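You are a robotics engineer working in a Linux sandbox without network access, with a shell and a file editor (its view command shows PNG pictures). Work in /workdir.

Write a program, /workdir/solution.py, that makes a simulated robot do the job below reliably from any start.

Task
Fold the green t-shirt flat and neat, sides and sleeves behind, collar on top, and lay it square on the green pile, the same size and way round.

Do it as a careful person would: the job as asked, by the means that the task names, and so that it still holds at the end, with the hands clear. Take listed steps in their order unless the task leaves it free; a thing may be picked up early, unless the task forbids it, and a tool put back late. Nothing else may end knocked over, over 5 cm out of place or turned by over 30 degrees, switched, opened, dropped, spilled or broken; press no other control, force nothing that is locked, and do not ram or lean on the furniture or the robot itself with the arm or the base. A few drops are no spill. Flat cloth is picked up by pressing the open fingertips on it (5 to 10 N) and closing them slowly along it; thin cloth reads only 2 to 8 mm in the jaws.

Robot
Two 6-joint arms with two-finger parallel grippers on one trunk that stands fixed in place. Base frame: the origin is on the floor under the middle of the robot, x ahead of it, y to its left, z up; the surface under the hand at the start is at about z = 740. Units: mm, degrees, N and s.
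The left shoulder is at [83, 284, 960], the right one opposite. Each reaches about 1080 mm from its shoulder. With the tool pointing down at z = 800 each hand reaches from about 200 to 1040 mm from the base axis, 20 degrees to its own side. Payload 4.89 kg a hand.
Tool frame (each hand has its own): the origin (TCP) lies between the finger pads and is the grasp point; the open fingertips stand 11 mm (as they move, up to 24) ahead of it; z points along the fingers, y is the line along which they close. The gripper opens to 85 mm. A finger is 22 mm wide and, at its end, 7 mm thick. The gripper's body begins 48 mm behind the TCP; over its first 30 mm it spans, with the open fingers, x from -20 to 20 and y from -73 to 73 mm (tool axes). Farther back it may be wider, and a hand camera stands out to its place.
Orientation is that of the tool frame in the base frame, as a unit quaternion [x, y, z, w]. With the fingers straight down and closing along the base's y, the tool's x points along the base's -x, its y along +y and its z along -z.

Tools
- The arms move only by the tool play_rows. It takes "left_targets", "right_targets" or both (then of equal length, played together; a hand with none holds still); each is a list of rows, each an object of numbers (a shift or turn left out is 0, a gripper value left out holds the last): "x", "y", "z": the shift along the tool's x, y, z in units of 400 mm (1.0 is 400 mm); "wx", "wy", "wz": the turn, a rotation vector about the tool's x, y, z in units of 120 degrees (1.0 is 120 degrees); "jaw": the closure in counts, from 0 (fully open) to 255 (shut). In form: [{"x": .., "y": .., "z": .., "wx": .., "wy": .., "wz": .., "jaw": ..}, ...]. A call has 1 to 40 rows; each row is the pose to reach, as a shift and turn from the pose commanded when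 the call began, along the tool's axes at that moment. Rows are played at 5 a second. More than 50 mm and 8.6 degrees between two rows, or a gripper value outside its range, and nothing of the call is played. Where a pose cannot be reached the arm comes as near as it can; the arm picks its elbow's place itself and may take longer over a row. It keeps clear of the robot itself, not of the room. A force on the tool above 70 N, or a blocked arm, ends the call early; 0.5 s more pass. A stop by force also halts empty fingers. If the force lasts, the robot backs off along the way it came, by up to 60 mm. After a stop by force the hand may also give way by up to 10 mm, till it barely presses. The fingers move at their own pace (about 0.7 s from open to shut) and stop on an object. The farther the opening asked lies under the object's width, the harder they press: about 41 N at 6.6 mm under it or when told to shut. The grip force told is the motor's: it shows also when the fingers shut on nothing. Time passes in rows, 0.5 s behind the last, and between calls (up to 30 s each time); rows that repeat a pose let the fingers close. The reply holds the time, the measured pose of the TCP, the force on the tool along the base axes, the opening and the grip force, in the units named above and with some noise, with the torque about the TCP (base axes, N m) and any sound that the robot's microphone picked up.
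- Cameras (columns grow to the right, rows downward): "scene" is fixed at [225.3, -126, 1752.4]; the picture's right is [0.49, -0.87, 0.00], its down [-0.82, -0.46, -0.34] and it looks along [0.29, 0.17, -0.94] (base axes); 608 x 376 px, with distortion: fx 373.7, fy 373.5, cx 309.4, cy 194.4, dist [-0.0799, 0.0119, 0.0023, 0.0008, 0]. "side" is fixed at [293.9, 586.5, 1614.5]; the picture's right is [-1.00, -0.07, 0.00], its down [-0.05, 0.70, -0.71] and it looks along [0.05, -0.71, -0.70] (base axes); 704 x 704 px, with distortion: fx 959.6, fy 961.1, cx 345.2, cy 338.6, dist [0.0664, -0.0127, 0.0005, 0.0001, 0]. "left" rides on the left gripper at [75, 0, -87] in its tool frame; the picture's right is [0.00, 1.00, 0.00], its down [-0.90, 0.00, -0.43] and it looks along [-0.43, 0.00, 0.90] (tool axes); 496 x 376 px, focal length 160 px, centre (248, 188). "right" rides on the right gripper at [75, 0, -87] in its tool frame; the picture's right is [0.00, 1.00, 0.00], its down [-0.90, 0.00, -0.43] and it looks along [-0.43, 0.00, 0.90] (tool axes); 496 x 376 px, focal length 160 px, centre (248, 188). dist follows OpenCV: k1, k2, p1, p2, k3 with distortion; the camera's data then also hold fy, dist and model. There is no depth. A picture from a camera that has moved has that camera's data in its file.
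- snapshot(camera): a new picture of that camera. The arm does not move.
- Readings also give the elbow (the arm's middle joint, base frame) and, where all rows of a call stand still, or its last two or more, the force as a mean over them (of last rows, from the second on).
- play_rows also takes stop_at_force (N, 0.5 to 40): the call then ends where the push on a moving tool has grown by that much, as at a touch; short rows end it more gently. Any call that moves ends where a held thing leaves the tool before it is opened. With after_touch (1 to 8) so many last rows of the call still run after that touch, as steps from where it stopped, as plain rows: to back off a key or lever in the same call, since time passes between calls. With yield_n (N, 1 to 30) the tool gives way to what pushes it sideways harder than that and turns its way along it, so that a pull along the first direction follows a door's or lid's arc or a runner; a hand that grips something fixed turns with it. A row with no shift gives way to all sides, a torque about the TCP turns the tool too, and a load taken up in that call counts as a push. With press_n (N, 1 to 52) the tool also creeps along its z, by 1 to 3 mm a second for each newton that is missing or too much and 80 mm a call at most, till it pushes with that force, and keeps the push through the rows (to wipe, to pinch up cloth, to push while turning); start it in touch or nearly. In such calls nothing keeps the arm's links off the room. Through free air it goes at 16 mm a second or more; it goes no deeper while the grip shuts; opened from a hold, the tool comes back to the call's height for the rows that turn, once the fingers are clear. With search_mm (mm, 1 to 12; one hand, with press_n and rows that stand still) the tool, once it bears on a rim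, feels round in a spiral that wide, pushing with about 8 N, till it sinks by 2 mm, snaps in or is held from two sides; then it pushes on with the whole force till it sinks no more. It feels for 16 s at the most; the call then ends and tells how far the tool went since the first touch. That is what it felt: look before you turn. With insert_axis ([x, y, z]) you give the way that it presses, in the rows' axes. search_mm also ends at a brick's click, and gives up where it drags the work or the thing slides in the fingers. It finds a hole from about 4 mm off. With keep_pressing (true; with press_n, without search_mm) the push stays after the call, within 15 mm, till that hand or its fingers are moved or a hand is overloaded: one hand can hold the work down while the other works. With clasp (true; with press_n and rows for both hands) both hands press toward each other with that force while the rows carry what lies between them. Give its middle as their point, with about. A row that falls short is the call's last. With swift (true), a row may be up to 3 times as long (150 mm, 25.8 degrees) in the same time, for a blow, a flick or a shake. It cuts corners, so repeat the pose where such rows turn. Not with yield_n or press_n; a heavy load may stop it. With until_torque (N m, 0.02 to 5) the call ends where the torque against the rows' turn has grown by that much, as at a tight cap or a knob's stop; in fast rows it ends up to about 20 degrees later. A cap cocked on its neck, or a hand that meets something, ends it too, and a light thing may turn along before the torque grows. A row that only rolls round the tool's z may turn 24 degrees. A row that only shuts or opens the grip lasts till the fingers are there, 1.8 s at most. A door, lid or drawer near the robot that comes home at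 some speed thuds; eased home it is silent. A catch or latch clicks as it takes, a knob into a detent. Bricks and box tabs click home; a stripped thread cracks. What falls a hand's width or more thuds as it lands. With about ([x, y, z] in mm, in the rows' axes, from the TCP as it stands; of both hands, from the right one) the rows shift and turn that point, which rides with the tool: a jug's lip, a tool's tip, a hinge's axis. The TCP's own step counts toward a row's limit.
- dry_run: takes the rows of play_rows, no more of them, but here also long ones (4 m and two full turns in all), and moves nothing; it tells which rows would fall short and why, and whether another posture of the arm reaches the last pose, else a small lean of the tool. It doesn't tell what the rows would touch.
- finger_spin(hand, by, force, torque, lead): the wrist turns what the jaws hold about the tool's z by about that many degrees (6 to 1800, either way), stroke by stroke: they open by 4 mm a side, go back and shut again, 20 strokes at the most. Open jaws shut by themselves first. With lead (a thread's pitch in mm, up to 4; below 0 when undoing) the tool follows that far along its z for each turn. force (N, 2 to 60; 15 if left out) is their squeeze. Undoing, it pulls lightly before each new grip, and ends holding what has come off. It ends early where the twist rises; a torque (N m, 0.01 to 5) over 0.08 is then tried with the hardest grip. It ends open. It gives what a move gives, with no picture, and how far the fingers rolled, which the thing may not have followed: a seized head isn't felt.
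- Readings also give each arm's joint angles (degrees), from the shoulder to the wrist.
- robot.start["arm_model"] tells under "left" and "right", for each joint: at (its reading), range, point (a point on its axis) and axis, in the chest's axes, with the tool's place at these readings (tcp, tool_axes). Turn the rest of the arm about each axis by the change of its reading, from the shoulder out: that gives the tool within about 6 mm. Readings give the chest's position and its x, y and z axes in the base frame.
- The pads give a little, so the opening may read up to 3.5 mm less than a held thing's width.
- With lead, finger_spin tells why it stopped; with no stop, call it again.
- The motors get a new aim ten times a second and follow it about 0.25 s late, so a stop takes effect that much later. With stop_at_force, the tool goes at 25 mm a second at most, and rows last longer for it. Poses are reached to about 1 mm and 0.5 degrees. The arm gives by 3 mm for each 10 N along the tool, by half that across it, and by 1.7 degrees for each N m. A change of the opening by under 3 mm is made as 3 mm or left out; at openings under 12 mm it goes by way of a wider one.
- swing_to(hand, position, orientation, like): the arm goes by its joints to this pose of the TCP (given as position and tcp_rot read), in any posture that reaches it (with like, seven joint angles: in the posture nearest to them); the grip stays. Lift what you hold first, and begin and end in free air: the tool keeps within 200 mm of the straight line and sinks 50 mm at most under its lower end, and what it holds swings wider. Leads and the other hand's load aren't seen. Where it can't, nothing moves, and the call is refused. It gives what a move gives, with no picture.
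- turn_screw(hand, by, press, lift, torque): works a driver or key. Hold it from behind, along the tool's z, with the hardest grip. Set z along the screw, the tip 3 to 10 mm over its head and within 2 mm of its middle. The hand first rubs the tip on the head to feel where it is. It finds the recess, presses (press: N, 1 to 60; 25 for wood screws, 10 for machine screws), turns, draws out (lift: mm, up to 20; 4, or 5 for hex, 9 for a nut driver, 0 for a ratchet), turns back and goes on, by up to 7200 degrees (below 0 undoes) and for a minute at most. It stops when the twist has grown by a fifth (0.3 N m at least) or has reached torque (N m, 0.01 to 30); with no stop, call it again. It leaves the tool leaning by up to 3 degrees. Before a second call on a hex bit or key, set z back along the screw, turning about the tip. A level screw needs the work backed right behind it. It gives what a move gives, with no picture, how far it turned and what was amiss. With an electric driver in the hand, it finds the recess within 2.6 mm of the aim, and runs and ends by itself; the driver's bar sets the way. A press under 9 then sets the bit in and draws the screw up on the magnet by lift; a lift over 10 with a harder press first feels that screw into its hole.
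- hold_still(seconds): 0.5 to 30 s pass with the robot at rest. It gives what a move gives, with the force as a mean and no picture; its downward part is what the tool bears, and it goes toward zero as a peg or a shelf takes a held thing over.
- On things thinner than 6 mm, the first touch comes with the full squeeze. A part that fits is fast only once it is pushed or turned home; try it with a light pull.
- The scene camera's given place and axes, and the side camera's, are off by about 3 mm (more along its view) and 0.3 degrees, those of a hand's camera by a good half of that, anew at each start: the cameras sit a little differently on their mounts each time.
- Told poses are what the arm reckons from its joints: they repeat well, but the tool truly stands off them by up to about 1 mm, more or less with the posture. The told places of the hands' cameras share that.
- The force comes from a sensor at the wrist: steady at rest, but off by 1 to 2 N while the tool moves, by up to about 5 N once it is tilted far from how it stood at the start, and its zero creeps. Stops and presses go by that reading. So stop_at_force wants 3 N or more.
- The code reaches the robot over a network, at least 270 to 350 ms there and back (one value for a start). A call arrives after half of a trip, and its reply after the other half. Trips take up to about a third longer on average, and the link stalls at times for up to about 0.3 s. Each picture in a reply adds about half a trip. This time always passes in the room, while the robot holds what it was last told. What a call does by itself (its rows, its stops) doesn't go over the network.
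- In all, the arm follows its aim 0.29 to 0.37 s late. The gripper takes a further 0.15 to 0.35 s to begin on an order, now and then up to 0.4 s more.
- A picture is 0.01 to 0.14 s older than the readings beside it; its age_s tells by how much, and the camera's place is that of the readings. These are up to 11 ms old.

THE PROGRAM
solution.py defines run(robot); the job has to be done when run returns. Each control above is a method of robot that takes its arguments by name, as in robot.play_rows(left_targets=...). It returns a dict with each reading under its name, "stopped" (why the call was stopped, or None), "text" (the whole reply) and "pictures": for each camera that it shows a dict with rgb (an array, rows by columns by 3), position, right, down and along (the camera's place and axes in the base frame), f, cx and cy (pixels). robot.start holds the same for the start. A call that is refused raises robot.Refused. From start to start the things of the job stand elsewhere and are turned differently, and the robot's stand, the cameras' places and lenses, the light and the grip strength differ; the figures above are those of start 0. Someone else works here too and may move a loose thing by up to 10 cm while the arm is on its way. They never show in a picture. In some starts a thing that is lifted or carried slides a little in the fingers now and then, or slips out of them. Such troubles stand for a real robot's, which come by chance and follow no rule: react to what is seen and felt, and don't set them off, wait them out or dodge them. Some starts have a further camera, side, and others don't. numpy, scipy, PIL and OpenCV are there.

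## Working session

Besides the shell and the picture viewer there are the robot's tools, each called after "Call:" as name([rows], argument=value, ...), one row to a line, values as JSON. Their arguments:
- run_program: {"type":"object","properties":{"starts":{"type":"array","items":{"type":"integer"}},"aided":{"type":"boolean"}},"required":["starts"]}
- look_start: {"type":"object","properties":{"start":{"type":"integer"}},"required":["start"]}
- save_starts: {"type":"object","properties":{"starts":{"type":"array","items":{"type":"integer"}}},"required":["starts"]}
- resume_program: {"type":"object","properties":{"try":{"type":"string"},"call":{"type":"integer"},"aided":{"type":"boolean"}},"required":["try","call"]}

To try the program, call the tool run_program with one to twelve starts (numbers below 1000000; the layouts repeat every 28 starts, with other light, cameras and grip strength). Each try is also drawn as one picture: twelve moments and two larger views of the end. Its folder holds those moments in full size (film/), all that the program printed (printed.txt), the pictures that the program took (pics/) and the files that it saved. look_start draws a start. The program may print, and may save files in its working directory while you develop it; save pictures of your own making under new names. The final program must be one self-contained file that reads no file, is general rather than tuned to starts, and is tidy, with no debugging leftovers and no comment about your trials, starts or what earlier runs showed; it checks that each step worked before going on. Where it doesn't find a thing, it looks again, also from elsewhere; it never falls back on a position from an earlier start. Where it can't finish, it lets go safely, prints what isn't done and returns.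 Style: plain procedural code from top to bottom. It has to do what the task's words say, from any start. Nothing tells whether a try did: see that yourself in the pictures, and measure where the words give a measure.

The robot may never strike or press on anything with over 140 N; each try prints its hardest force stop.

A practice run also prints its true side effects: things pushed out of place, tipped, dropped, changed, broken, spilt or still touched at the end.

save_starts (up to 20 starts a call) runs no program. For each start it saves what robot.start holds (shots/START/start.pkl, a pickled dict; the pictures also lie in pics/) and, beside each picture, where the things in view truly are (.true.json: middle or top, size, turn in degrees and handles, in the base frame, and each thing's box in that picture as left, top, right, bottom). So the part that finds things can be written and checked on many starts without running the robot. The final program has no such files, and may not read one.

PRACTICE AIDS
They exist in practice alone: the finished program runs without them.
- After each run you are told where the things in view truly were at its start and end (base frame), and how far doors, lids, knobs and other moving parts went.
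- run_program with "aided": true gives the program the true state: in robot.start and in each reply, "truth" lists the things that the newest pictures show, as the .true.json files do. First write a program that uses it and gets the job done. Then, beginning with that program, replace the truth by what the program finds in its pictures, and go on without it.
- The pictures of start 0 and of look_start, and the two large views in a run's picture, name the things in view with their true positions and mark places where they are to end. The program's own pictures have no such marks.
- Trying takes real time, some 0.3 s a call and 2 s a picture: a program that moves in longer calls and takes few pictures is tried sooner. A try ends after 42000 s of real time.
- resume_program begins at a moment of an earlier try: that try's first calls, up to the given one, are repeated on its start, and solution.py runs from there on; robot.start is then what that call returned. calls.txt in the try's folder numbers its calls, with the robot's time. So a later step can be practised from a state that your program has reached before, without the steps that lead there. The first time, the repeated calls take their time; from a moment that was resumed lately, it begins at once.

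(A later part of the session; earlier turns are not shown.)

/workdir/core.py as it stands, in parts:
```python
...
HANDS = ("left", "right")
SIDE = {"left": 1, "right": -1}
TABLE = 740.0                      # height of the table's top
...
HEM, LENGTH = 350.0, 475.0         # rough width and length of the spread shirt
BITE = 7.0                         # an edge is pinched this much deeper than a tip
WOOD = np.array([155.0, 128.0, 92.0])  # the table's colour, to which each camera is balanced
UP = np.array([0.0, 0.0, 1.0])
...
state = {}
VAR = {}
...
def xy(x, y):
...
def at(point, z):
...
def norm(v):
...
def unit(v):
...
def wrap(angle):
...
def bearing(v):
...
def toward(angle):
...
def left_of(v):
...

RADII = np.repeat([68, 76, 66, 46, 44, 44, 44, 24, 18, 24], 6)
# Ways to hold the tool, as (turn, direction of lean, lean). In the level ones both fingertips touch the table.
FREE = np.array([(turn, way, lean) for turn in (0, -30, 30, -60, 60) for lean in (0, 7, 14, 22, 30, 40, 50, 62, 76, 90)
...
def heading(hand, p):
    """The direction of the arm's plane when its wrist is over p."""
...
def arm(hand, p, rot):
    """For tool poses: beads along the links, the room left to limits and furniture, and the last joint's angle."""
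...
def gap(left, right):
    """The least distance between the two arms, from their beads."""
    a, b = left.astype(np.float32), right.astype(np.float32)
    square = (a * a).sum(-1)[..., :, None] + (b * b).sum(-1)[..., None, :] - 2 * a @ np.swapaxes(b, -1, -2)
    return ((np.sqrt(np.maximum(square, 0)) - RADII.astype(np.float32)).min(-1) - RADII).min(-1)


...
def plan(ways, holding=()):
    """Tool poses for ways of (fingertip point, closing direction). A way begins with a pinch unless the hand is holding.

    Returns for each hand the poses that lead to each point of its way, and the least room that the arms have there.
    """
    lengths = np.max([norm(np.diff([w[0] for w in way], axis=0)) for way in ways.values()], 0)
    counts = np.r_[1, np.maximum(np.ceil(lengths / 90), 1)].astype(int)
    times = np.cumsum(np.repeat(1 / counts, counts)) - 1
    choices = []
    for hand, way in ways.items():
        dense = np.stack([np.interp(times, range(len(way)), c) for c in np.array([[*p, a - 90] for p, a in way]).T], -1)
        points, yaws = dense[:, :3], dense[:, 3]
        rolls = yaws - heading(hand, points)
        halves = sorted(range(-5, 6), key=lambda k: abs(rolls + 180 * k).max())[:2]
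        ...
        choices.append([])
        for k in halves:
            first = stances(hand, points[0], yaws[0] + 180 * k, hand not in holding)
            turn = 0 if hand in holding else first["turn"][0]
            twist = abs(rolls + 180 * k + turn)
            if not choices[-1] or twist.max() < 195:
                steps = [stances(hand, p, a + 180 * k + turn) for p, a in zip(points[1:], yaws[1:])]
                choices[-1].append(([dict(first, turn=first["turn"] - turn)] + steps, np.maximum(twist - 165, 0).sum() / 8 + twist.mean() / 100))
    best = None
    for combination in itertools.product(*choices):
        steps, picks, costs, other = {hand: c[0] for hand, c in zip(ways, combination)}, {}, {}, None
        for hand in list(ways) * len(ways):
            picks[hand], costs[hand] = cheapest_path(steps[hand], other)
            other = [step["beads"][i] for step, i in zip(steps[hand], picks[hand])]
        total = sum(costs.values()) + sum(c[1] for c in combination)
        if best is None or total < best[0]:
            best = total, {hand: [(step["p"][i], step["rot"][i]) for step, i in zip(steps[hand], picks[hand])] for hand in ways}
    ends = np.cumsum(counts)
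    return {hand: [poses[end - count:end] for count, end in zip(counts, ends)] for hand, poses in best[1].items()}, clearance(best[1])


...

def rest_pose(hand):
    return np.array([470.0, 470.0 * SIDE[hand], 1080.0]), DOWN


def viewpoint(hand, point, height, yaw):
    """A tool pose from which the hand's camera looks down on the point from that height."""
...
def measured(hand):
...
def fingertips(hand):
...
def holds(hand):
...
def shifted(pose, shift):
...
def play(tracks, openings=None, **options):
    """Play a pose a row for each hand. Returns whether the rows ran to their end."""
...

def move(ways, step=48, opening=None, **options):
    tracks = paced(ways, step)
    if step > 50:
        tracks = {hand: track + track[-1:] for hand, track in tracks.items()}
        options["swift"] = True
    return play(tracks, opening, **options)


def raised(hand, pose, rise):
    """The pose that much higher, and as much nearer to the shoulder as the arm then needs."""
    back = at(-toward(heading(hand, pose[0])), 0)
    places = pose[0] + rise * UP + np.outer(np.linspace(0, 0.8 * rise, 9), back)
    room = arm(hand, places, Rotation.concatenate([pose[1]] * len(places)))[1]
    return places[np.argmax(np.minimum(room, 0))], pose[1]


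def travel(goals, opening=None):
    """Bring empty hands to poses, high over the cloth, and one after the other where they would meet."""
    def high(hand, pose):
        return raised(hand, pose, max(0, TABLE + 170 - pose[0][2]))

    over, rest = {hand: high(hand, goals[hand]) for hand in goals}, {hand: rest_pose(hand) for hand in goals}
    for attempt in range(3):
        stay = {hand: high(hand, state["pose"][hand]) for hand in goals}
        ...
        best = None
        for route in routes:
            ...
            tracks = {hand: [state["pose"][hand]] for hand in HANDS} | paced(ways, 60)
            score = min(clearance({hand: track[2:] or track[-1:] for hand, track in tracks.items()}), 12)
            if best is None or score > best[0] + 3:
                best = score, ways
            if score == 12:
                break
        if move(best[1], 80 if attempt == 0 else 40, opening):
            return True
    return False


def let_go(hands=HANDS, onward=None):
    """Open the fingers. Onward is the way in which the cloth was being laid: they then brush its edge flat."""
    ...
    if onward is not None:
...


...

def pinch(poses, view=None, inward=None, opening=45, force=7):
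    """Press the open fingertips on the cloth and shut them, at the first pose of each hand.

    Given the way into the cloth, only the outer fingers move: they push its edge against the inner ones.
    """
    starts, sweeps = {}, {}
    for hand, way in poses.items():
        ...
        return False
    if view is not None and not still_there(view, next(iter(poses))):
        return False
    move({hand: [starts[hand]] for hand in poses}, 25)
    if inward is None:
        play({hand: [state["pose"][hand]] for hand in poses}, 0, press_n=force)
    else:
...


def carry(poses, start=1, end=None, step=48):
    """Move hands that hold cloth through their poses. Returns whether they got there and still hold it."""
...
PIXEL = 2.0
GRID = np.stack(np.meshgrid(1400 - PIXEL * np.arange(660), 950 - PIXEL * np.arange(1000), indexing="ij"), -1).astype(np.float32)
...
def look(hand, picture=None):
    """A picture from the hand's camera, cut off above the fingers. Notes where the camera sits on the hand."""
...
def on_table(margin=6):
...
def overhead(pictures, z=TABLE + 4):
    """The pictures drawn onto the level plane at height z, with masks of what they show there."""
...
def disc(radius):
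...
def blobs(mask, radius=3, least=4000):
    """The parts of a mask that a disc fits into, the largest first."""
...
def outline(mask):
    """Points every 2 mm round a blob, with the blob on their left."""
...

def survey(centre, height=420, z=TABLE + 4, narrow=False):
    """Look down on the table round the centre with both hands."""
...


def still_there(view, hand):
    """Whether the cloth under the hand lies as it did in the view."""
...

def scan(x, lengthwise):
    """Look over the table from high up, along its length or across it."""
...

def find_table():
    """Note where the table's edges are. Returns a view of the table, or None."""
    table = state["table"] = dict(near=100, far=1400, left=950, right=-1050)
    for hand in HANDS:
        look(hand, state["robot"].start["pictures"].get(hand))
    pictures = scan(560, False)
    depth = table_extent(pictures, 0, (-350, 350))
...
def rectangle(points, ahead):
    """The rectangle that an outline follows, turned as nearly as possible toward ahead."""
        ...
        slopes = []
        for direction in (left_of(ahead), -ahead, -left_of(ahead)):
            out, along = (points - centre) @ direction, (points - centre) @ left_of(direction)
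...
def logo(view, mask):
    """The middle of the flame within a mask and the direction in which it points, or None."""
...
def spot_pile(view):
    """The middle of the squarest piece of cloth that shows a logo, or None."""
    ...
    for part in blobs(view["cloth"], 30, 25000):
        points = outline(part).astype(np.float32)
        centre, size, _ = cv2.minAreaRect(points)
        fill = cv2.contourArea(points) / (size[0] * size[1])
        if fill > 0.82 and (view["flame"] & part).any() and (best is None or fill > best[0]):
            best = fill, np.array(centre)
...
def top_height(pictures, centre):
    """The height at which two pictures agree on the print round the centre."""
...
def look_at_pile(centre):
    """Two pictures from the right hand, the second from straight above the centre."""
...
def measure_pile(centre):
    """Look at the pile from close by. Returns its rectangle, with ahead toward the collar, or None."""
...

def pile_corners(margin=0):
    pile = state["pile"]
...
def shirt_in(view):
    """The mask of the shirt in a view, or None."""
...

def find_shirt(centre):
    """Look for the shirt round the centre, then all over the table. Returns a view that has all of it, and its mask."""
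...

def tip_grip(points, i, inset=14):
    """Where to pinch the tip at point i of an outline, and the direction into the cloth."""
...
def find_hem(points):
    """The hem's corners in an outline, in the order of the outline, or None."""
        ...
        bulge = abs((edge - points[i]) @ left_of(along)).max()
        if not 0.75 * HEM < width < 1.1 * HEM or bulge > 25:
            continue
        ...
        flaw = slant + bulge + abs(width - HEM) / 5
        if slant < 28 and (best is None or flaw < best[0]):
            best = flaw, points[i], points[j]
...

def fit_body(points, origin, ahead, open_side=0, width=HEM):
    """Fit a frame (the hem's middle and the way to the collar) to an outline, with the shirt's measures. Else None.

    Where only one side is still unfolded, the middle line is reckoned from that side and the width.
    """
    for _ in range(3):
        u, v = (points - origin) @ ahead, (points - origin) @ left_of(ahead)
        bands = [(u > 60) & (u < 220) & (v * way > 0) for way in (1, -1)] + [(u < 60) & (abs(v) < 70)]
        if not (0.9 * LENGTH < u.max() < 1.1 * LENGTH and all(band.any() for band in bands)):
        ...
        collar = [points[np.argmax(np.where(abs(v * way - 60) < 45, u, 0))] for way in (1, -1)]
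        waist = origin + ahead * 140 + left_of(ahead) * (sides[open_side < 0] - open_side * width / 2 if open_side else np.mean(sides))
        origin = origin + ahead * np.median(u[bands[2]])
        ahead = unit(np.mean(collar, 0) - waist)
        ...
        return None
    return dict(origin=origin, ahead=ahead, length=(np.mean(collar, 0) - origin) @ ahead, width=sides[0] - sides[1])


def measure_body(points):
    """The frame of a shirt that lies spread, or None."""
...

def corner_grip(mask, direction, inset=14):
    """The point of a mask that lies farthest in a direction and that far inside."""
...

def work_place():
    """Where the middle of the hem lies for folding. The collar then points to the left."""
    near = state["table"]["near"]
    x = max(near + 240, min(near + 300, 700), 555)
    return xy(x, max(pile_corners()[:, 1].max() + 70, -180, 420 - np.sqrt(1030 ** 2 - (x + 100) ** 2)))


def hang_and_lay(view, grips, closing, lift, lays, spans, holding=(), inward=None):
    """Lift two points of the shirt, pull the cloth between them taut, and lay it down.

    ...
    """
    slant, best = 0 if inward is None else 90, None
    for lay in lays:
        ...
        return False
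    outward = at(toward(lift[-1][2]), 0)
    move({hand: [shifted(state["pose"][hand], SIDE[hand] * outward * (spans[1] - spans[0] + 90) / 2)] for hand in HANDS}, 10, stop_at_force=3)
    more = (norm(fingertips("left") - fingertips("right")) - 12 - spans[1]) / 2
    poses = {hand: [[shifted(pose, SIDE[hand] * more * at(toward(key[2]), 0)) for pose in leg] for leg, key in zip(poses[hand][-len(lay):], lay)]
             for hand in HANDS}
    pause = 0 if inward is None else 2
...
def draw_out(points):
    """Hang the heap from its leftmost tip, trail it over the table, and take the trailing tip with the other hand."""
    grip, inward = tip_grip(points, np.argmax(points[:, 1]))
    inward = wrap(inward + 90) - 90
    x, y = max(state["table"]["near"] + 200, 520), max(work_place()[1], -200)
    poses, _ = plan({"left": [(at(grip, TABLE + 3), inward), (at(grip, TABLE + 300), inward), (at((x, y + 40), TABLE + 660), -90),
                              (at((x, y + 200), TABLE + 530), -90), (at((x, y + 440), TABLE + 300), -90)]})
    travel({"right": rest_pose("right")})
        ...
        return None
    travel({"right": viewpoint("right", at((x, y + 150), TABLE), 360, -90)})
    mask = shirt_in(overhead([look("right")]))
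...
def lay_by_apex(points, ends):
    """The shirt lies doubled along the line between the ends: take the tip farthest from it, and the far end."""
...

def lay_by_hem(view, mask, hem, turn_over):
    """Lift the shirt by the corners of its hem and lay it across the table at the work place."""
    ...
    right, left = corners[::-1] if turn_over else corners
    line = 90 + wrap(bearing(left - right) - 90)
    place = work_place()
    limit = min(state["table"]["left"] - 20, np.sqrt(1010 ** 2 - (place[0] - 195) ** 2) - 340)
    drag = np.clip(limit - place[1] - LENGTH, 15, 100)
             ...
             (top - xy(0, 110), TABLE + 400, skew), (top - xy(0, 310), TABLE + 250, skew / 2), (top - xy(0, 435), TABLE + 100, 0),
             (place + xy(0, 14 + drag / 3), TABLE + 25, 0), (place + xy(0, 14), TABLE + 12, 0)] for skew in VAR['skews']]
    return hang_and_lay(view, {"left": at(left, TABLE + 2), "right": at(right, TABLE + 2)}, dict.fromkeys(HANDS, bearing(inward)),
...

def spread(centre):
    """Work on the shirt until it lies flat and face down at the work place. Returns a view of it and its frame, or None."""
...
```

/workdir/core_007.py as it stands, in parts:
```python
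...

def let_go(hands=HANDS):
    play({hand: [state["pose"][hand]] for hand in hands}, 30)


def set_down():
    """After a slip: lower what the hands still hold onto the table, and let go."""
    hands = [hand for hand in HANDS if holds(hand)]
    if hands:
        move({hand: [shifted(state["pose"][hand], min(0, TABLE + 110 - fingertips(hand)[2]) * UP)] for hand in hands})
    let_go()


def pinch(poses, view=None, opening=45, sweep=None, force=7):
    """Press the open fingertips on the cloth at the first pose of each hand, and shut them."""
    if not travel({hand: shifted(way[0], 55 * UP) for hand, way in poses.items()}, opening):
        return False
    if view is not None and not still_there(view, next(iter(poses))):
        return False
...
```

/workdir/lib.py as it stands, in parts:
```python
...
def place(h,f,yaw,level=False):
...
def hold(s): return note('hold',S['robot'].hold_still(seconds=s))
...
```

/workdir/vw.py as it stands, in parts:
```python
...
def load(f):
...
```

```bash
cd /workdir; cat > edit12.py <<'E'
s=open('core_011.py').read()
def rep(a,b):
    global s
    assert s.count(a)==1,(s.count(a),a)
    s=s.replace(a,b)
def cut(a,b,new):
    global s
    i=s.index(a); j=s.index(b,i) if b else len(s)
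    s=s[:i]+new+s[j:]

rep('''RADII = np.repeat([68, 76, 66, 46, 44, 44, 44, 24, 18, 24], 6)
''','''# Each link is a row of six beads: post, upper arm, elbow, forearm, two wrist links, gripper, knuckles, fingers, camera.
RADII = np.repeat([68, 76, 66, 46, 44, 44, 44, 24, 18, 24], 6)
# The robot keeps a hand farther from the other arm's thick links than from the rest of it.
SHY = np.outer(np.arange(60) < 18, np.arange(60) >= 36)
SPACING = (RADII[:, None] + RADII + 20 * (SHY | SHY.T)).astype(np.float32)
''')
rep("return ((np.sqrt(np.maximum(square, 0)) - RADII.astype(np.float32)).min(-1) - RADII).min(-1)","return (np.sqrt(np.maximum(square, 0)) - SPACING).min((-1, -2))")
rep('''    Returns for each hand the poses that lead to each point of its way, and the least room that the arms have there.
''','''    Returns for each hand the poses that lead to each point of its way, and the least room that the arms have there.
    There are no poses where the arms would meet.
''')
cut('''    ends = np.cumsum(counts)
    return {hand: [poses''','def rest_pose','''    poses = {hand: [raised(hand, pose, 0) for pose in way] for hand, way in best[1].items()}
    between = clearance(poses)[1]
    if between < -10:
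        return None, -np.inf
    legs = {hand: [way[end - count:end] for count, end in zip(counts, np.cumsum(counts))] for hand, way in poses.items()}
    return legs, min(clearance(best[1])[0], between)


def choose(alternatives, holding=()):
    """Plan alternative ways until one leaves room. Returns the number of the best one, and its poses."""
    plans = []
    for ways in alternatives:
        plans.append(plan(ways, holding))
        if plans[-1][1] > 5:
            break
    best = int(np.argmax([room - 3 * i for i, (_, room) in enumerate(plans)]))
    return best, plans[best][0]


def clearance(ways):
    """The least room that the arms have along their poses: to their limits, and to each other. Below 0 they get stuck."""
    arms = [arm(hand, np.array([q[0] for q in way]), Rotation.concatenate([q[1] for q in way])) for hand, way in ways.items()]
    return min(a[1].min() for a in arms) + 18, gap(arms[0][0], arms[1][0]).min() - 8 if len(arms) == 2 else np.inf


def raised(hand, pose, rise):
    """The pose that much higher, and as much nearer to the shoulder as the arm then needs."""
    back = at(-toward(heading(hand, pose[0])), 0)
    places = pose[0] + rise * UP + np.outer(np.arange(0, 0.8 * rise + 60, 6), back)
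    room = arm(hand, places, Rotation.concatenate([pose[1]] * len(places)))[1]
    return places[np.argmax(np.minimum(room, -8) - np.arange(len(places)))], pose[1]


''')
i=s.index('def raised',s.index('def move')); j=s.index('def travel'); s=s[:i]+s[j:]
rep('''            score = min(clearance({hand: track[2:] or track[-1:] for hand, track in tracks.items()}), 12)
            if best is None or score > best[0] + 3:
                best = score, ways
            if score == 12:
                break
        if move(best[1], 80 if attempt == 0 else 40, opening):
''','''            room, between = clearance({hand: track[2:] or track[-1:] for hand, track in tracks.items()})
            score = min(room, between, 12)
            if between > -10 and (best is None or score > best[0] + 3):
                best = score, ways
            if score == 12:
                break
        if best and move(best[1], 80 if attempt == 0 else 40, opening):
''')
cut('def let_go','def pinch','''def let_go(hands=HANDS):
    play({hand: [state["pose"][hand]] for hand in hands}, 30)


def set_down():
    """Let go of what the hands still hold. What they hold high up is first lowered onto the table, away from the pile."""
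    close = norm(fingertips("left") - fingertips("right")) < 450
    hands = [hand for hand in HANDS if holds(hand) or close]
    if any(holds(hand) and fingertips(hand)[2] > TABLE + 120 for hand in hands):
        tips = np.array([fingertips(hand) for hand in hands])
        aside = at(work_place() + xy(-50, 170) - tips[:, :2].mean(0), 0)
        for shift in (aside, min(0, TABLE + 110 - tips[:, 2].min()) * UP):
            move({hand: [raised(hand, shifted(state["pose"][hand], shift), 0)] for hand in hands})
    let_go()


''')
rep('''    if view is not None and not still_there(view, next(iter(poses))):
        return False
    move({hand: [starts[hand]] for hand in poses}, 25)
''','''    state["doubt"] = view is not None and not state["doubt"] and not still_there(view, next(iter(poses)))
    if state["doubt"]:
        return False
    move({hand: [starts[hand]] for hand in poses}, 25, stop_at_force=20)
''')
rep('''    Given the way into the cloth, only the outer fingers move: they push its edge against the inner ones.
''','''    Given the way into the cloth, only the outer fingers move: they push its edge against the inner ones.
    Where the cloth no longer seems to lie as in the view, this is put off once, for a new look.
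''')
cut('def survey','def still_there','''def survey(centre, height, z):
    """Look down on the table round the centre with both hands."""
    travel({hand: viewpoint(hand, at(centre + xy(0, SIDE[hand] * 0.45 * height), z), height, 90 * SIDE[hand]) for hand in HANDS})
    return overhead([look(hand) for hand in HANDS], z)


''')
rep('def find_table():','def find_table(x):'); rep("pictures = scan(560, False)","pictures = scan(x, False)")
rep('''"""Note where the table's edges are. Returns a view of the table, or None."""''','''"""Note where the table's edges are, with a first look at that distance. Returns a view of the table, or None."""''')
rep('''    for hand in HANDS:
        look(hand, state["robot"].start["pictures"].get(hand))
''','')
rep("for direction in (left_of(ahead), -ahead, -left_of(ahead)):","for direction in (left_of(ahead), -left_of(ahead)):")
rep('''def pile_corners(''','''def find_pile():
    """Note where the table and the pile are. Returns a view of the table, or None."""
    for x in (560, 760, 400):
        view = find_table(x)
        centre = view and spot_pile(view)
        state["pile"] = None if centre is None else measure_pile(centre)
        if state["pile"]:
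            return view
    return None


def follow_pile():
    """Measure the pile anew, as it may have been moved. A measure that the shirt spoils is passed over."""
    pile = measure_pile(state["pile"]["centre"])
    if pile and all(abs(pile[key] - state["pile"][key]) < 10 for key in ("length", "width", "top")):
        state["pile"] = pile


def pile_corners(''')
cut('def find_shirt','def tip_grip','''def find_shirt(centre, height=420, z=TABLE + 4):
    """Look for the shirt round the centre, then all over the table. Returns a view with its mask and outline, or None."""
    middle = (state["table"]["near"] + state["table"]["far"]) / 2 - 40
    found = None
    for _ in range(3):
        view = survey(centre, height, z)
        mask = shirt_in(view)
        if mask is None:
            mask = shirt_in(overhead(scan(middle, False) + scan(middle, True)))
            if mask is None:
                break
        else:
            found = dict(view, shirt=mask, outline=outline(mask))
            if view["seen"][cv2.dilate(mask.astype(np.uint8), disc(8)) > 0].all():
                break
        centre, height = GRID[mask].mean(0).astype(float), 420
    return found


def area(points):
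    return cv2.contourArea(points.astype(np.float32))


def lies_open(points):
    return area(points) > 0.76 * HEM * LENGTH


def in_frame(points, origin, ahead):
    """How far the points lie ahead of the origin, and how far to its left."""
    return (points - origin) @ ahead, (points - origin) @ left_of(ahead)


''')
rep('''        points = outline(part).astype(np.float32)
        centre, size, _ = cv2.minAreaRect(points)
        fill = cv2.contourArea(points) / (size[0] * size[1])
''','''        points = outline(part)
        centre, size, _ = cv2.minAreaRect(points.astype(np.float32))
        fill = area(points) / (size[0] * size[1])
''')
rep('''    best = None
    for i, j in itertools.permutations(corners, 2):''','''    best, slack = None, 1.6 if lies_open(points) else 1
    for i, j in itertools.permutations(corners, 2):''')
rep("or bulge > 25:","or bulge > 25 * slack:"); rep("if slant < 28 and","if slant < 28 * slack and")
rep("        u, v = (points - origin) @ ahead, (points - origin) @ left_of(ahead)\n","        u, v = in_frame(points, origin, ahead)\n")
rep("def fit_body(points, origin, ahead, open_side=0, width=HEM):","def fit_body(points, origin, ahead, width=None):")
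rep("Where only one side is still unfolded, the middle line is reckoned from that side and the width.","Given the spread shirt's width, the middle line is reckoned from a side that is still unfolded, if there is just one.")
rep('''        waist = origin + ahead * 140 + left_of(ahead) * (sides[open_side < 0] - open_side * width / 2 if open_side else np.mean(sides))
''','''        middle = np.mean(sides)
        if width and abs(middle) > 20 and 0.62 * width < sides[0] - sides[1] < 0.87 * width:
            middle = sides[int(middle < 0)] - np.sign(middle) * width / 2
        waist = origin + ahead * 140 + left_of(ahead) * middle
''')
rep("width=sides[0] - sides[1])","width=width or sides[0] - sides[1])")
cut('def measure_body','def corner_grip','''def side_profile(points, body, way):
    """How far one side of an outline lies from the middle line, at each of the STATIONS."""
    u, v = in_frame(points, body["origin"], body["ahead"])
    return np.array([(way * v)[abs(u - station) < 25].max(initial=0) for station in STATIONS])


def measure_body(points):
    """The frame of a shirt that lies spread flat, or None."""
    hem = find_hem(points)
    body = hem and fit_body(points, (hem[0] + hem[1]) / 2, left_of(unit(hem[1] - hem[0])))
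    if not body or body["width"] < 0.92 * HEM or body["length"] < 0.96 * LENGTH:
        return None
    sides = np.array([side_profile(points, body, way) for way in (1, -1)]) - body["width"] / 2
    square = abs((hem[1] - hem[0]) @ body["ahead"]) < 45
    return body if square and abs(sides[:, :5]).max() < 22 and sides[:, 6:].max(1).min() > -10 else None


def measure_packet(points, ahead):
    """The rectangle of a shirt that lies folded to the pile's size, or None."""
    packet, pile = rectangle(points, ahead), state["pile"]
    length, width = np.ptp(in_frame(points, packet["centre"], packet["ahead"]), axis=1)
    fits = abs(length - 10 - pile["length"]) < 22 and abs(width + 12 - pile["width"]) < 25
    return packet if fits and area(points) > 0.8 * length * width else None


''')
rep('''BITE = 7.0 ''','''STATIONS = np.arange(45, 400, 50)  # distances from the hem at which the shirt's sides are checked
BITE = 7.0 ''')
cut('def work_place','def hang_and_lay','''def work_place():
    """Where the middle of the hem lies for folding: in reach of both arms, left of the pile. The collar points to the left."""
    near = state["table"]["near"]
    x = max(np.clip(near + 300, 555, 700), near + np.clip(790 - near, 210, 240))
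    reach = np.sqrt(max(1030 ** 2 - (x + 100) ** 2, 0))
    return xy(x, max(pile_corners()[:, 1].max() + 70, -180, 420 - reach))


''')
cut('    slant, best = 0 if inward','    outward = at(','''    slant, alternatives = 0 if inward is None else 90, []
    for lay in lays:
        ways = {}
        for hand in HANDS:
            offset = slant + 180 * round((closing[hand] - lift[0][2] - slant) / 180)
            ways[hand] = [(grips[hand], closing[hand])]
            for keys, span in zip((lift, lay), spans):
                ways[hand] += [(at(middle + SIDE[hand] * toward(line) * span / 2, z), line + offset) for middle, z, line in keys]
        alternatives.append(ways)
    best, poses = choose(alternatives, holding)
    lay = lays[best]
    if not (poses and pinch({hand: poses[hand] for hand in HANDS if hand not in holding}, view, inward)
            and carry(poses, 1, 1 + len(lift), 60)):
        set_down()
        return False
''')
rep("[[shifted(pose, SIDE[hand] * more * at(toward(key[2]), 0)) for pose in leg] for leg, key in zip(poses[hand][-len(lay):], lay)]\n             for hand in HANDS}",
    "[[raised(hand, shifted(pose, SIDE[hand] * more * at(toward(key[2]), 0)), 0) for pose in leg]\n                    for leg, key in zip(poses[hand][-len(lay):], lay)] for hand in HANDS}")
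rep('''    """Hang the heap from its leftmost tip, trail it over the table, and take the trailing tip with the other hand."""
    grip, inward = tip_grip(points, np.argmax(points[:, 1]))
''','''    """Hang the shirt from a tip on its left, trail it over the table, and take the trailing tip with the other hand."""
    grip, inward = tip_grip(points, np.argmax(points @ toward(140 if lies_open(points) else 90)))
''')
rep("(at((x, y + 440), TABLE + 300), -90)","(at((x, y + 440 + VAR['trail']), TABLE + 300), -90)")
rep("at((x, y + 150), TABLE)","at((x, y + 150 + 0.6 * VAR['trail']), TABLE)")
cut('def lay_by_hem','    line = 90 + wrap(bearing(left - right)','''def face_up(view):
    return ((view["flame"] | view["white"]) & view["shirt"]).sum() * PIXEL ** 2 > 600


def lay_by_hem(view, hem):
    """Lift the shirt by the corners of its hem and lay it across the table at the work place, face down where the arms can."""
    along = unit(hem[1] - hem[0])
    inward = left_of(along)
    corners = [corner_grip(view["shirt"] & (norm(GRID - corner) < 90), way * along - inward) + BITE * inward
               for corner, way in zip(hem, (-1, 1))]
    turn_over = face_up(view) if abs(along[0]) > 0.9 else along[1] < 0
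    right, left = corners[::-1] if turn_over else corners
''')
rep("np.sqrt(1010 ** 2 - (place[0] - 195) ** 2)","np.sqrt(1010 ** 2 - (place[0] - 195) ** 2)")
rep("for skew in VAR['skews']]","for skew in (0, 12, 24, 36)]")
cut('def spread(centre)',None,'''def open_out(view, steps, ends):
    """Take the next step toward a spread shirt, and add its name to the steps so far.

    Ends are the two tips by which the shirt was last laid down, if it was. Returns the new ones, or None.
    """
    points = view["outline"]
    hem = find_hem(points)
    if hem and steps[-1:] == ["hem"] and norm(hem[1] - hem[0]) < 0.88 * HEM:
        hem = None                 # a corner is tucked in, and another grip on it would keep it so
    if hem and steps[-3:] != ["hem"] * 3:
        steps.append("hem")
        lay_by_hem(view, hem)
        return None
    if ends and steps[-3:] != ["apex"] * 3:
        steps.append("apex")
        return lay_by_apex(points, ends)
    steps.append("tip")
    return draw_out(points)


def ready_to_fold(view):
    """The frame of the shirt if it lies flat and face down at the work place, else None."""
    body = measure_body(view["outline"])
    in_place = body and norm(body["origin"] - work_place()) < 75 and abs(bearing(body["ahead"]) - 90) < 15
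    return body if in_place and not face_up(view) else None


# ---------------------------------------------------------------- folding

def fold(view, corners, inward, reaches, land):
    """Pinch an edge at its corners and lay it over inward, about a crease that lies that far from each corner."""
    ways = {}
    for hand, corner in corners.items():
        grip, reach = corner + BITE * inward, max(reaches[hand] - BITE, 15)
        ways[hand] = [(at(grip + inward * reach * (1 - np.cos(a)), TABLE + 2 + 0.8 * reach * np.sin(a) + land * a / np.pi), bearing(inward))
                      for a in np.radians(np.arange(0, 181, 30))]
    poses, _ = plan(ways)
    if len(corners) == 1:
        travel({hand: rest_pose(hand) for hand in HANDS})
    if poses and pinch(poses, view, inward):
        carry(poses, step=35)
        set_down()


def crease(u):
    """How far from the middle line the sides are folded, at that distance from the hem.

    A flap rolls open a little when the shirt is carried, so the crease lies inside the pile's edge, most of all at the hem.
    """
    return state["pile"]["width"] / 2 - VAR['waist'] + (VAR['waist'] - VAR['shoulder']) * u / (0.92 * LENGTH)


def fold_side(view, body, way, hands):
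    """Fold one side onto the back: the left hand takes the sleeve, the right one the corner of the hem."""
    origin, ahead, out = body["origin"], body["ahead"], way * left_of(body["ahead"])
    cloth, upper = view["shirt"] & on_table(30), (GRID - origin) @ ahead > LENGTH / 2
    corners = {"left": corner_grip(cloth & upper, out + 0.35 * ahead), "right": corner_grip(cloth & ~upper, out - ahead)}
    low, high = [origin + ahead * u + out * (crease(u) + 5 * way) for u in (0, LENGTH)]     # the upper flap draws tighter
    inward = -way * left_of(unit(high - low))
    fold(view, {hand: corners[hand] for hand in hands}, inward, {hand: (low - corners[hand]) @ inward for hand in hands}, 14)


def fold_sides(view, body):
    """Fold both sides onto the back, and again what still lies beyond a crease. Returns the new view and frame, or None."""
    for folds_left in range(5, -1, -1):
        beyond = {way: side_profile(view["outline"], body, way) - crease(STATIONS) for way in (-1, 1)}
        print('    beyond', *beyond.values())
        if min(np.median(part[4:]) for part in beyond.values()) < -20:
            break
        unfolded = [way for way in beyond if beyond[way].max() > 20]
        if not unfolded:
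            return view, body
        if folds_left:
            halves = dict(zip(("right", "left"), np.split(beyond[unfolded[0]], [4])))
            fold_side(view, body, unfolded[0], [hand for hand in HANDS if halves[hand].max() > 20])
            view = find_shirt(body["origin"] + body["ahead"] * LENGTH / 2, 350, TABLE + 8)
            body = view and fit_body(view["outline"], body["origin"], body["ahead"], body["width"])
            if not body:
                break
    return None


def fold_hem(view, body):
    """Fold the lower half onto the back of the upper one. Returns a view of the folded shirt and its rectangle, or None."""
    for _ in range(3):
        ahead = body["ahead"]
        corners = {hand: corner_grip(view["shirt"], -SIDE[hand] * left_of(ahead) - ahead) for hand in HANDS}
        middle = body["origin"] + ahead * body["length"] / 2
        fold(view, corners, ahead, {hand: (middle - corners[hand]) @ ahead for hand in HANDS}, 28)
        view = find_shirt(middle + ahead * LENGTH / 4, 280, TABLE + 12)
        packet = view and measure_packet(view["outline"], ahead)
        if packet:
            return view, packet
        body = view and fit_body(view["outline"], body["origin"], ahead)
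        if not body:
            break
    return None


# ---------------------------------------------------------------- stacking

def carry_to_pile(view, packet):
    """Lift the folded shirt by its fold and lay it on the pile, collar first, which turns it face up. Returns whether it got there."""
    pile, ahead = state["pile"], packet["ahead"]
    corners = [corner_grip(view["shirt"], way * left_of(ahead) - ahead, 16) for way in (1, -1)]
    u, v = in_frame(np.array(corners), packet["centre"], ahead)
    middle, half = packet["centre"] + ahead * (u.max() + BITE), min(abs(v).min(), VAR['grip'])
    length, top, line, goal = pile["length"], pile["top"], bearing(ahead) - 90, bearing(pile["ahead"]) + 90
    final = pile["centre"] - pile["ahead"] * (length / 2 - 19)
    alternatives = []
    for farthest in length - np.arange(0, 61, 15):
        keys = [(middle + 60 * ahead, TABLE + 130, line), (middle + 150 * ahead, top + length + 25, line)]
        keys += [(final + pile["ahead"] * min(out, farthest), top + z, goal)
                 for out, z in ((length, length + 25), (length - 20, length - 15), (0.52 * length, 0.62 * length), (35, 60), (0, 20))]
        alternatives.append({hand: [(at(middle + SIDE[hand] * half * toward(line), TABLE + 4), line + 90)]
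                             + [(at(c + SIDE[hand] * (half + VAR['taut']) * toward(a), z), a + 90) for c, z, a in keys] for hand in HANDS})
    _, poses = choose(alternatives)
    if not (poses and pinch(poses, view, ahead, 50, 9)):
        return False
    lifted = carry(poses, 1, 4, 45)
    if lifted:
        carry(poses, 4, step=30)
    set_down()
    return lifted


def fold_and_stack(view, body):
    """Fold the spread shirt and lay it on the pile. Returns whether it got there."""
    strip = fold_sides(view, body)
    view, packet = strip and fold_hem(*strip) or (None, None)
    for _ in range(3):
        if not packet:
            break
        follow_pile()
        if carry_to_pile(view, packet):
            return True
        view = find_shirt(packet["centre"], 280, TABLE + 12)
        packet = view and not face_up(view) and measure_packet(view["outline"], packet["ahead"])
    return False


def inspect_pile():
    """Whether the shirt lies on the pile, and whether it lies there square, face up and the same way round."""
    pile = state["pile"]
    pictures = look_at_pile(pile["centre"])
    view = overhead(pictures[1:], pile["top"] + 12)
    parts = blobs(view["cloth"], 3, 25000)
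    if not parts:
        return False, False
    part = min(parts, key=lambda part: norm(GRID[part].mean(0) - pile["centre"]))
    mark = logo(view, part)
    there = top_height(pictures, pile["flame"]) > pile["top"] + 4
    offsets, size = np.array(in_frame(outline(part), pile["centre"], pile["ahead"])), xy(pile["length"], pile["width"])
    within = (abs(offsets).max(1) < size / 2 + 25).all() and (np.ptp(offsets, axis=1) < size + [34, 28]).all()
    print('    inspect', offsets.min(1), offsets.max(1), size, there, mark and (mark[0] - pile['flame'], mark[1] @ pile['ahead']))
    return there, bool(there and within and mark and norm(mark[0] - pile["flame"]) < 28 and mark[1] @ pile["ahead"] > 0.9)


def take_back():
    """Lift the shirt off the pile by its chest and put it down at the work place."""
    pile = state["pile"]
    chest, closing, high = pile["centre"] + 30 * pile["ahead"], bearing(pile["ahead"]), pile["top"] + 430
    poses, _ = plan({"right": [(at(chest, pile["top"] + 16), closing), (at(chest, high), closing),
                               (at(work_place() + xy(-50, 170), high), closing)]})
    travel({"left": rest_pose("left")})
    if pinch(poses):
        carry(poses)
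    set_down()


# ---------------------------------------------------------------- the job

def do_job():
    """Look at the shirt and take the step that it needs, until it lies on the pile. Returns what isn't done, or None."""
    view = find_pile()
    if not view:
        return "the pile wasn't found, so the shirt is neither folded nor stacked"
    mask = shirt_in(view)
    centre = work_place() + xy(0, LENGTH / 2) if mask is None else GRID[mask].mean(0).astype(float)
    steps, ends = [], None
    for steps_left in range(VAR['steps'], -1, -1):
        view = find_shirt(centre)
        if not view:
            return "the shirt wasn't found, so it isn't folded and stacked"
        body = ready_to_fold(view)
        print('    steps', steps, body)
        if body:
            steps, ends = [], None
            if fold_and_stack(view, body):
                there, neat = inspect_pile()
                if neat:
                    return None
                if there and steps_left < 5:
                    return "the shirt is on the pile, but not neat and square"
                if there:
                    take_back()
            if VAR.get('once'): return 'once'
        elif steps_left:
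            ends = open_out(view, steps, ends)
        follow_pile()
        centre = work_place() + xy(0, LENGTH / 2)
    return "the shirt could not be spread and folded, so it isn't on the pile"


def run(robot):
    state.update(robot=robot, reading=robot.start, camera={}, balance={}, doubt=False)
    state["pose"] = {hand: measured(hand) for hand in HANDS}
    try:
        for hand in HANDS:
            look(hand, robot.start["pictures"].get(hand))
        undone = do_job()
    except robot.Refused as refusal:
        undone = f"the shirt isn't folded and stacked, as the robot refused a move ({refusal})"
        set_down()
    travel({hand: rest_pose(hand) for hand in HANDS})
    print(f"Not done: {undone}." if undone else "The shirt lies folded on the pile.")
''')
open('core.py','w').write(s)
E
python3 edit12.py && python3 - <<'E'
import pickle,numpy as np,core
from core import *
D=pickle.load(open('outl.pkl','rb'))
import core_011
for f,p,c,o in D:
    h=find_hem(p); h0=core_011.find_hem(p); b,b0=measure_body(p),core_011.measure_body(p)
    if bool(h)!=bool(h0) or bool(b)!=bool(b0) or (h and norm(h[0]-h0[0])>1) or o>0.7:
        e=h and min([int(norm(h[0]-c[a])),int(norm(h[1]-c[1-a]))] for a in (0,1))
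        print(f[5:-4],o,'area %.2f'%(area(p)/HEM/LENGTH),'hem',bool(h0),e,'body',bool(b0),bool(b), b0 and [(side_profile(p,b0,w)-b0['width']/2).round().astype(int).tolist() for w in (1,-1)], b0 and int(b0['length']))
E
```

```text
007_start0/v09 0.83 area 0.90 hem True [20, 5] body True True [[-12, -2, 2, 6, 21, 20, 1, -22], [15, 8, 1, -2, -4, 9, 30, 44]] 477
007_start1/v09 0.94 area 1.03 hem True [15, 24] body True True [[-4, -2, 2, 2, 0, 58, 61, 25], [4, 4, 1, -1, -3, 51, 91, 93]] 478
007_start10/v09 0.81 area 0.89 hem False [9, 19] body False False None None
007_start11/v09 0.84 area 0.92 hem True [13, 10] body True False [[-1, -1, 1, 2, 26, 26, -11, -38], [17, 1, 1, -1, -2, 29, 55, 55]] 459
007_start2/v09 0.86 area 0.94 hem True [8, 9] body False False None None
007_start2/v10 0.89 area 0.98 hem True [9, 5] body True False [[0, 1, 1, 0, 42, 43, 30, 17], [9, 6, 2, -1, 0, 15, 31, 32]] 471
007_start3/v09 0.87 area 0.95 hem True [18, 15] body True False [[-3, 0, 1, 3, 57, 66, 49, 3], [15, 4, 1, -1, -5, 13, 32, 38]] 460
007_start4/v09 0.81 area 0.90 hem True [15, 15] body True False [[0, 2, 1, 0, 25, 11, -2, -24], [10, 3, 1, -2, -8, 17, 42, 41]] 452
007_start5/v09 0.85 area 0.93 hem True [18, 10] body True False [[-1, 0, 1, 1, 29, 28, 5, -32], [11, 2, 2, 0, 41, 76, 85, 59]] 451
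007_start7/v09 0.89 area 0.97 hem True [26, 15] body True False [[-5, -1, 2, 5, 55, 61, 38, 3], [12, 5, 1, -2, 34, 66, 87, 55]] 447
007_start8/v09 0.83 area 0.92 hem True [20, 9] body True False [[-4, -1, 1, 3, 38, 53, 52, -14], [22, 9, 3, -2, 19, 59, 68, 19]] 451
007_start9/v09 0.83 area 0.91 hem True [2, 44] body True False [[-1, 1, 2, 0, -5, 57, 52, 11], [-19, -6, 5, 12, 16, 33, 45, 41]] 446
008_start12/v11 0.89 area 0.98 hem True [25, 8] body False False None None
008_start13/v09 0.91 area 1.00 hem True [19, 18] body True True [[6, 0, 4, 9, 10, 69, 93, 78], [6, 0, 2, 1, 0, 21, 43, 56]] 486
008_start14/v09 0.86 area 0.94 hem True [15, 5] body True True [[-3, 1, 3, 0, -4, 18, 37, 39], [1, 1, 1, -1, -6, 10, 19, 19]] 476
008_start15/v10 0.83 area 0.91 hem True [10, 9] body False False None None
008_start15/v11 0.77 area 0.85 hem True [11, 7] body False False None None
008_start15/v12 0.83 area 0.92 hem True [9, 7] body False False None None
008_start15/v13 0.87 area 0.96 hem True [14, 4] body False False None None
008_start16/v09 0.91 area 1.00 hem True [3, 3] body True False [[-4, 0, 1, 1, 42, 60, 70, 36], [12, 4, 2, -3, -7, 1, 20, 37]] 480
008_start17/v09 0.84 area 0.93 hem True [15, 1] body True False [[-7, -1, 1, 3, 3, 30, 52, 57], [9, 8, 2, -4, -11, -16, -23, -36]] 485
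008_start18/v09 0.91 area 1.00 hem True [10, 4] body True False [[-5, -1, 1, 2, 53, 79, 93, 64], [3, 2, 0, 1, 0, 16, 34, 43]] 470
008_start20/v09 0.82 area 0.91 hem False [18, 23] body False False None None
008_start20/v12 0.76 area 0.84 hem False [382, 257] body False False None None
008_start22/v09 0.89 area 0.97 hem True [9, 5] body True False [[-4, 0, 1, 1, 43, 51, 43, 33], [10, 5, 1, -3, -3, 3, 14, 23]] 474
008_start22/v10 0.89 area 0.97 hem True [9, 5] body True False [[-4, 0, 1, 1, 42, 51, 43, 33], [10, 5, 1, -2, -3, 2, 14, 23]] 474
011_start24/v09 0.93 area 1.02 hem True [9, 9] body True False [[-6, -2, 2, 3, 40, 65, 87, 75], [10, 8, 2, -2, -5, 5, 22, 36]] 483
011_start26/v09 0.89 area 0.98 hem True [3, 2] body True False [[-3, 0, 1, 1, 42, 68, 90, 77], [7, 4, 1, -2, -7, -3, -2, 2]] 480
011_start27/v09 0.94 area 1.03 hem True [9, 8] body True True [[-3, -1, 1, 2, 3, 72, 86, 69], [4, 1, 1, -1, -3, 11, 26, 39]] 478
011_start28/v09 0.88 area 0.97 hem True [22, 15] body True False [[-1, 0, 1, 1, 38, 60, 72, 29], [15, 4, 0, -2, -2, 11, 30, 38]] 470
011_start29/v09 0.92 area 1.01 hem True [3, 7] body True True [[-6, -1, 1, 4, 5, 62, 81, 57], [9, 4, 1, -4, -4, 10, 31, 43]] 484
011_start30/v09 0.91 area 1.00 hem True [9, 8] body True True [[2, 0, 1, 1, 0, 44, 43, 34], [3, 0, 2, 1, 1, 51, 87, 95]] 488
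011_start31/v09 0.84 area 0.93 hem True [7, 7] body False False None None
011_start31/v10 0.91 area 1.01 hem True [9, 7] body True True [[2, 2, 0, 1, -1, 35, 36, 34], [9, 4, 1, -2, -1, 13, 34, 41]] 482
011_start32/v11 0.72 area 0.80 hem True [7, 43] body True False [[-8, 0, 3, 3, 56, 92, 104, 73], [24, 13, 0, -5, -15, -19, -28, -45]] 478
011_start33/v09 0.81 area 0.90 hem False None body False False None None
011_start34/v09 0.78 area 0.87 hem True [19, 19] body False False None None
011_start34/v10 0.88 area 0.98 hem True [17, 9] body True True [[1, 0, 1, 1, 1, 28, 22, 13], [3, 3, 0, 0, -3, 4, 24, 36]] 482
011_start35/v08 0.71 area 0.77 hem True [6, 3] body False False None None
011_start35/v09 0.93 area 1.02 hem True [1, 3] body True False [[-1, -2, 2, 5, 26, 64, 83, 68], [7, 2, 1, -2, -3, 50, 87, 78]] 475
```

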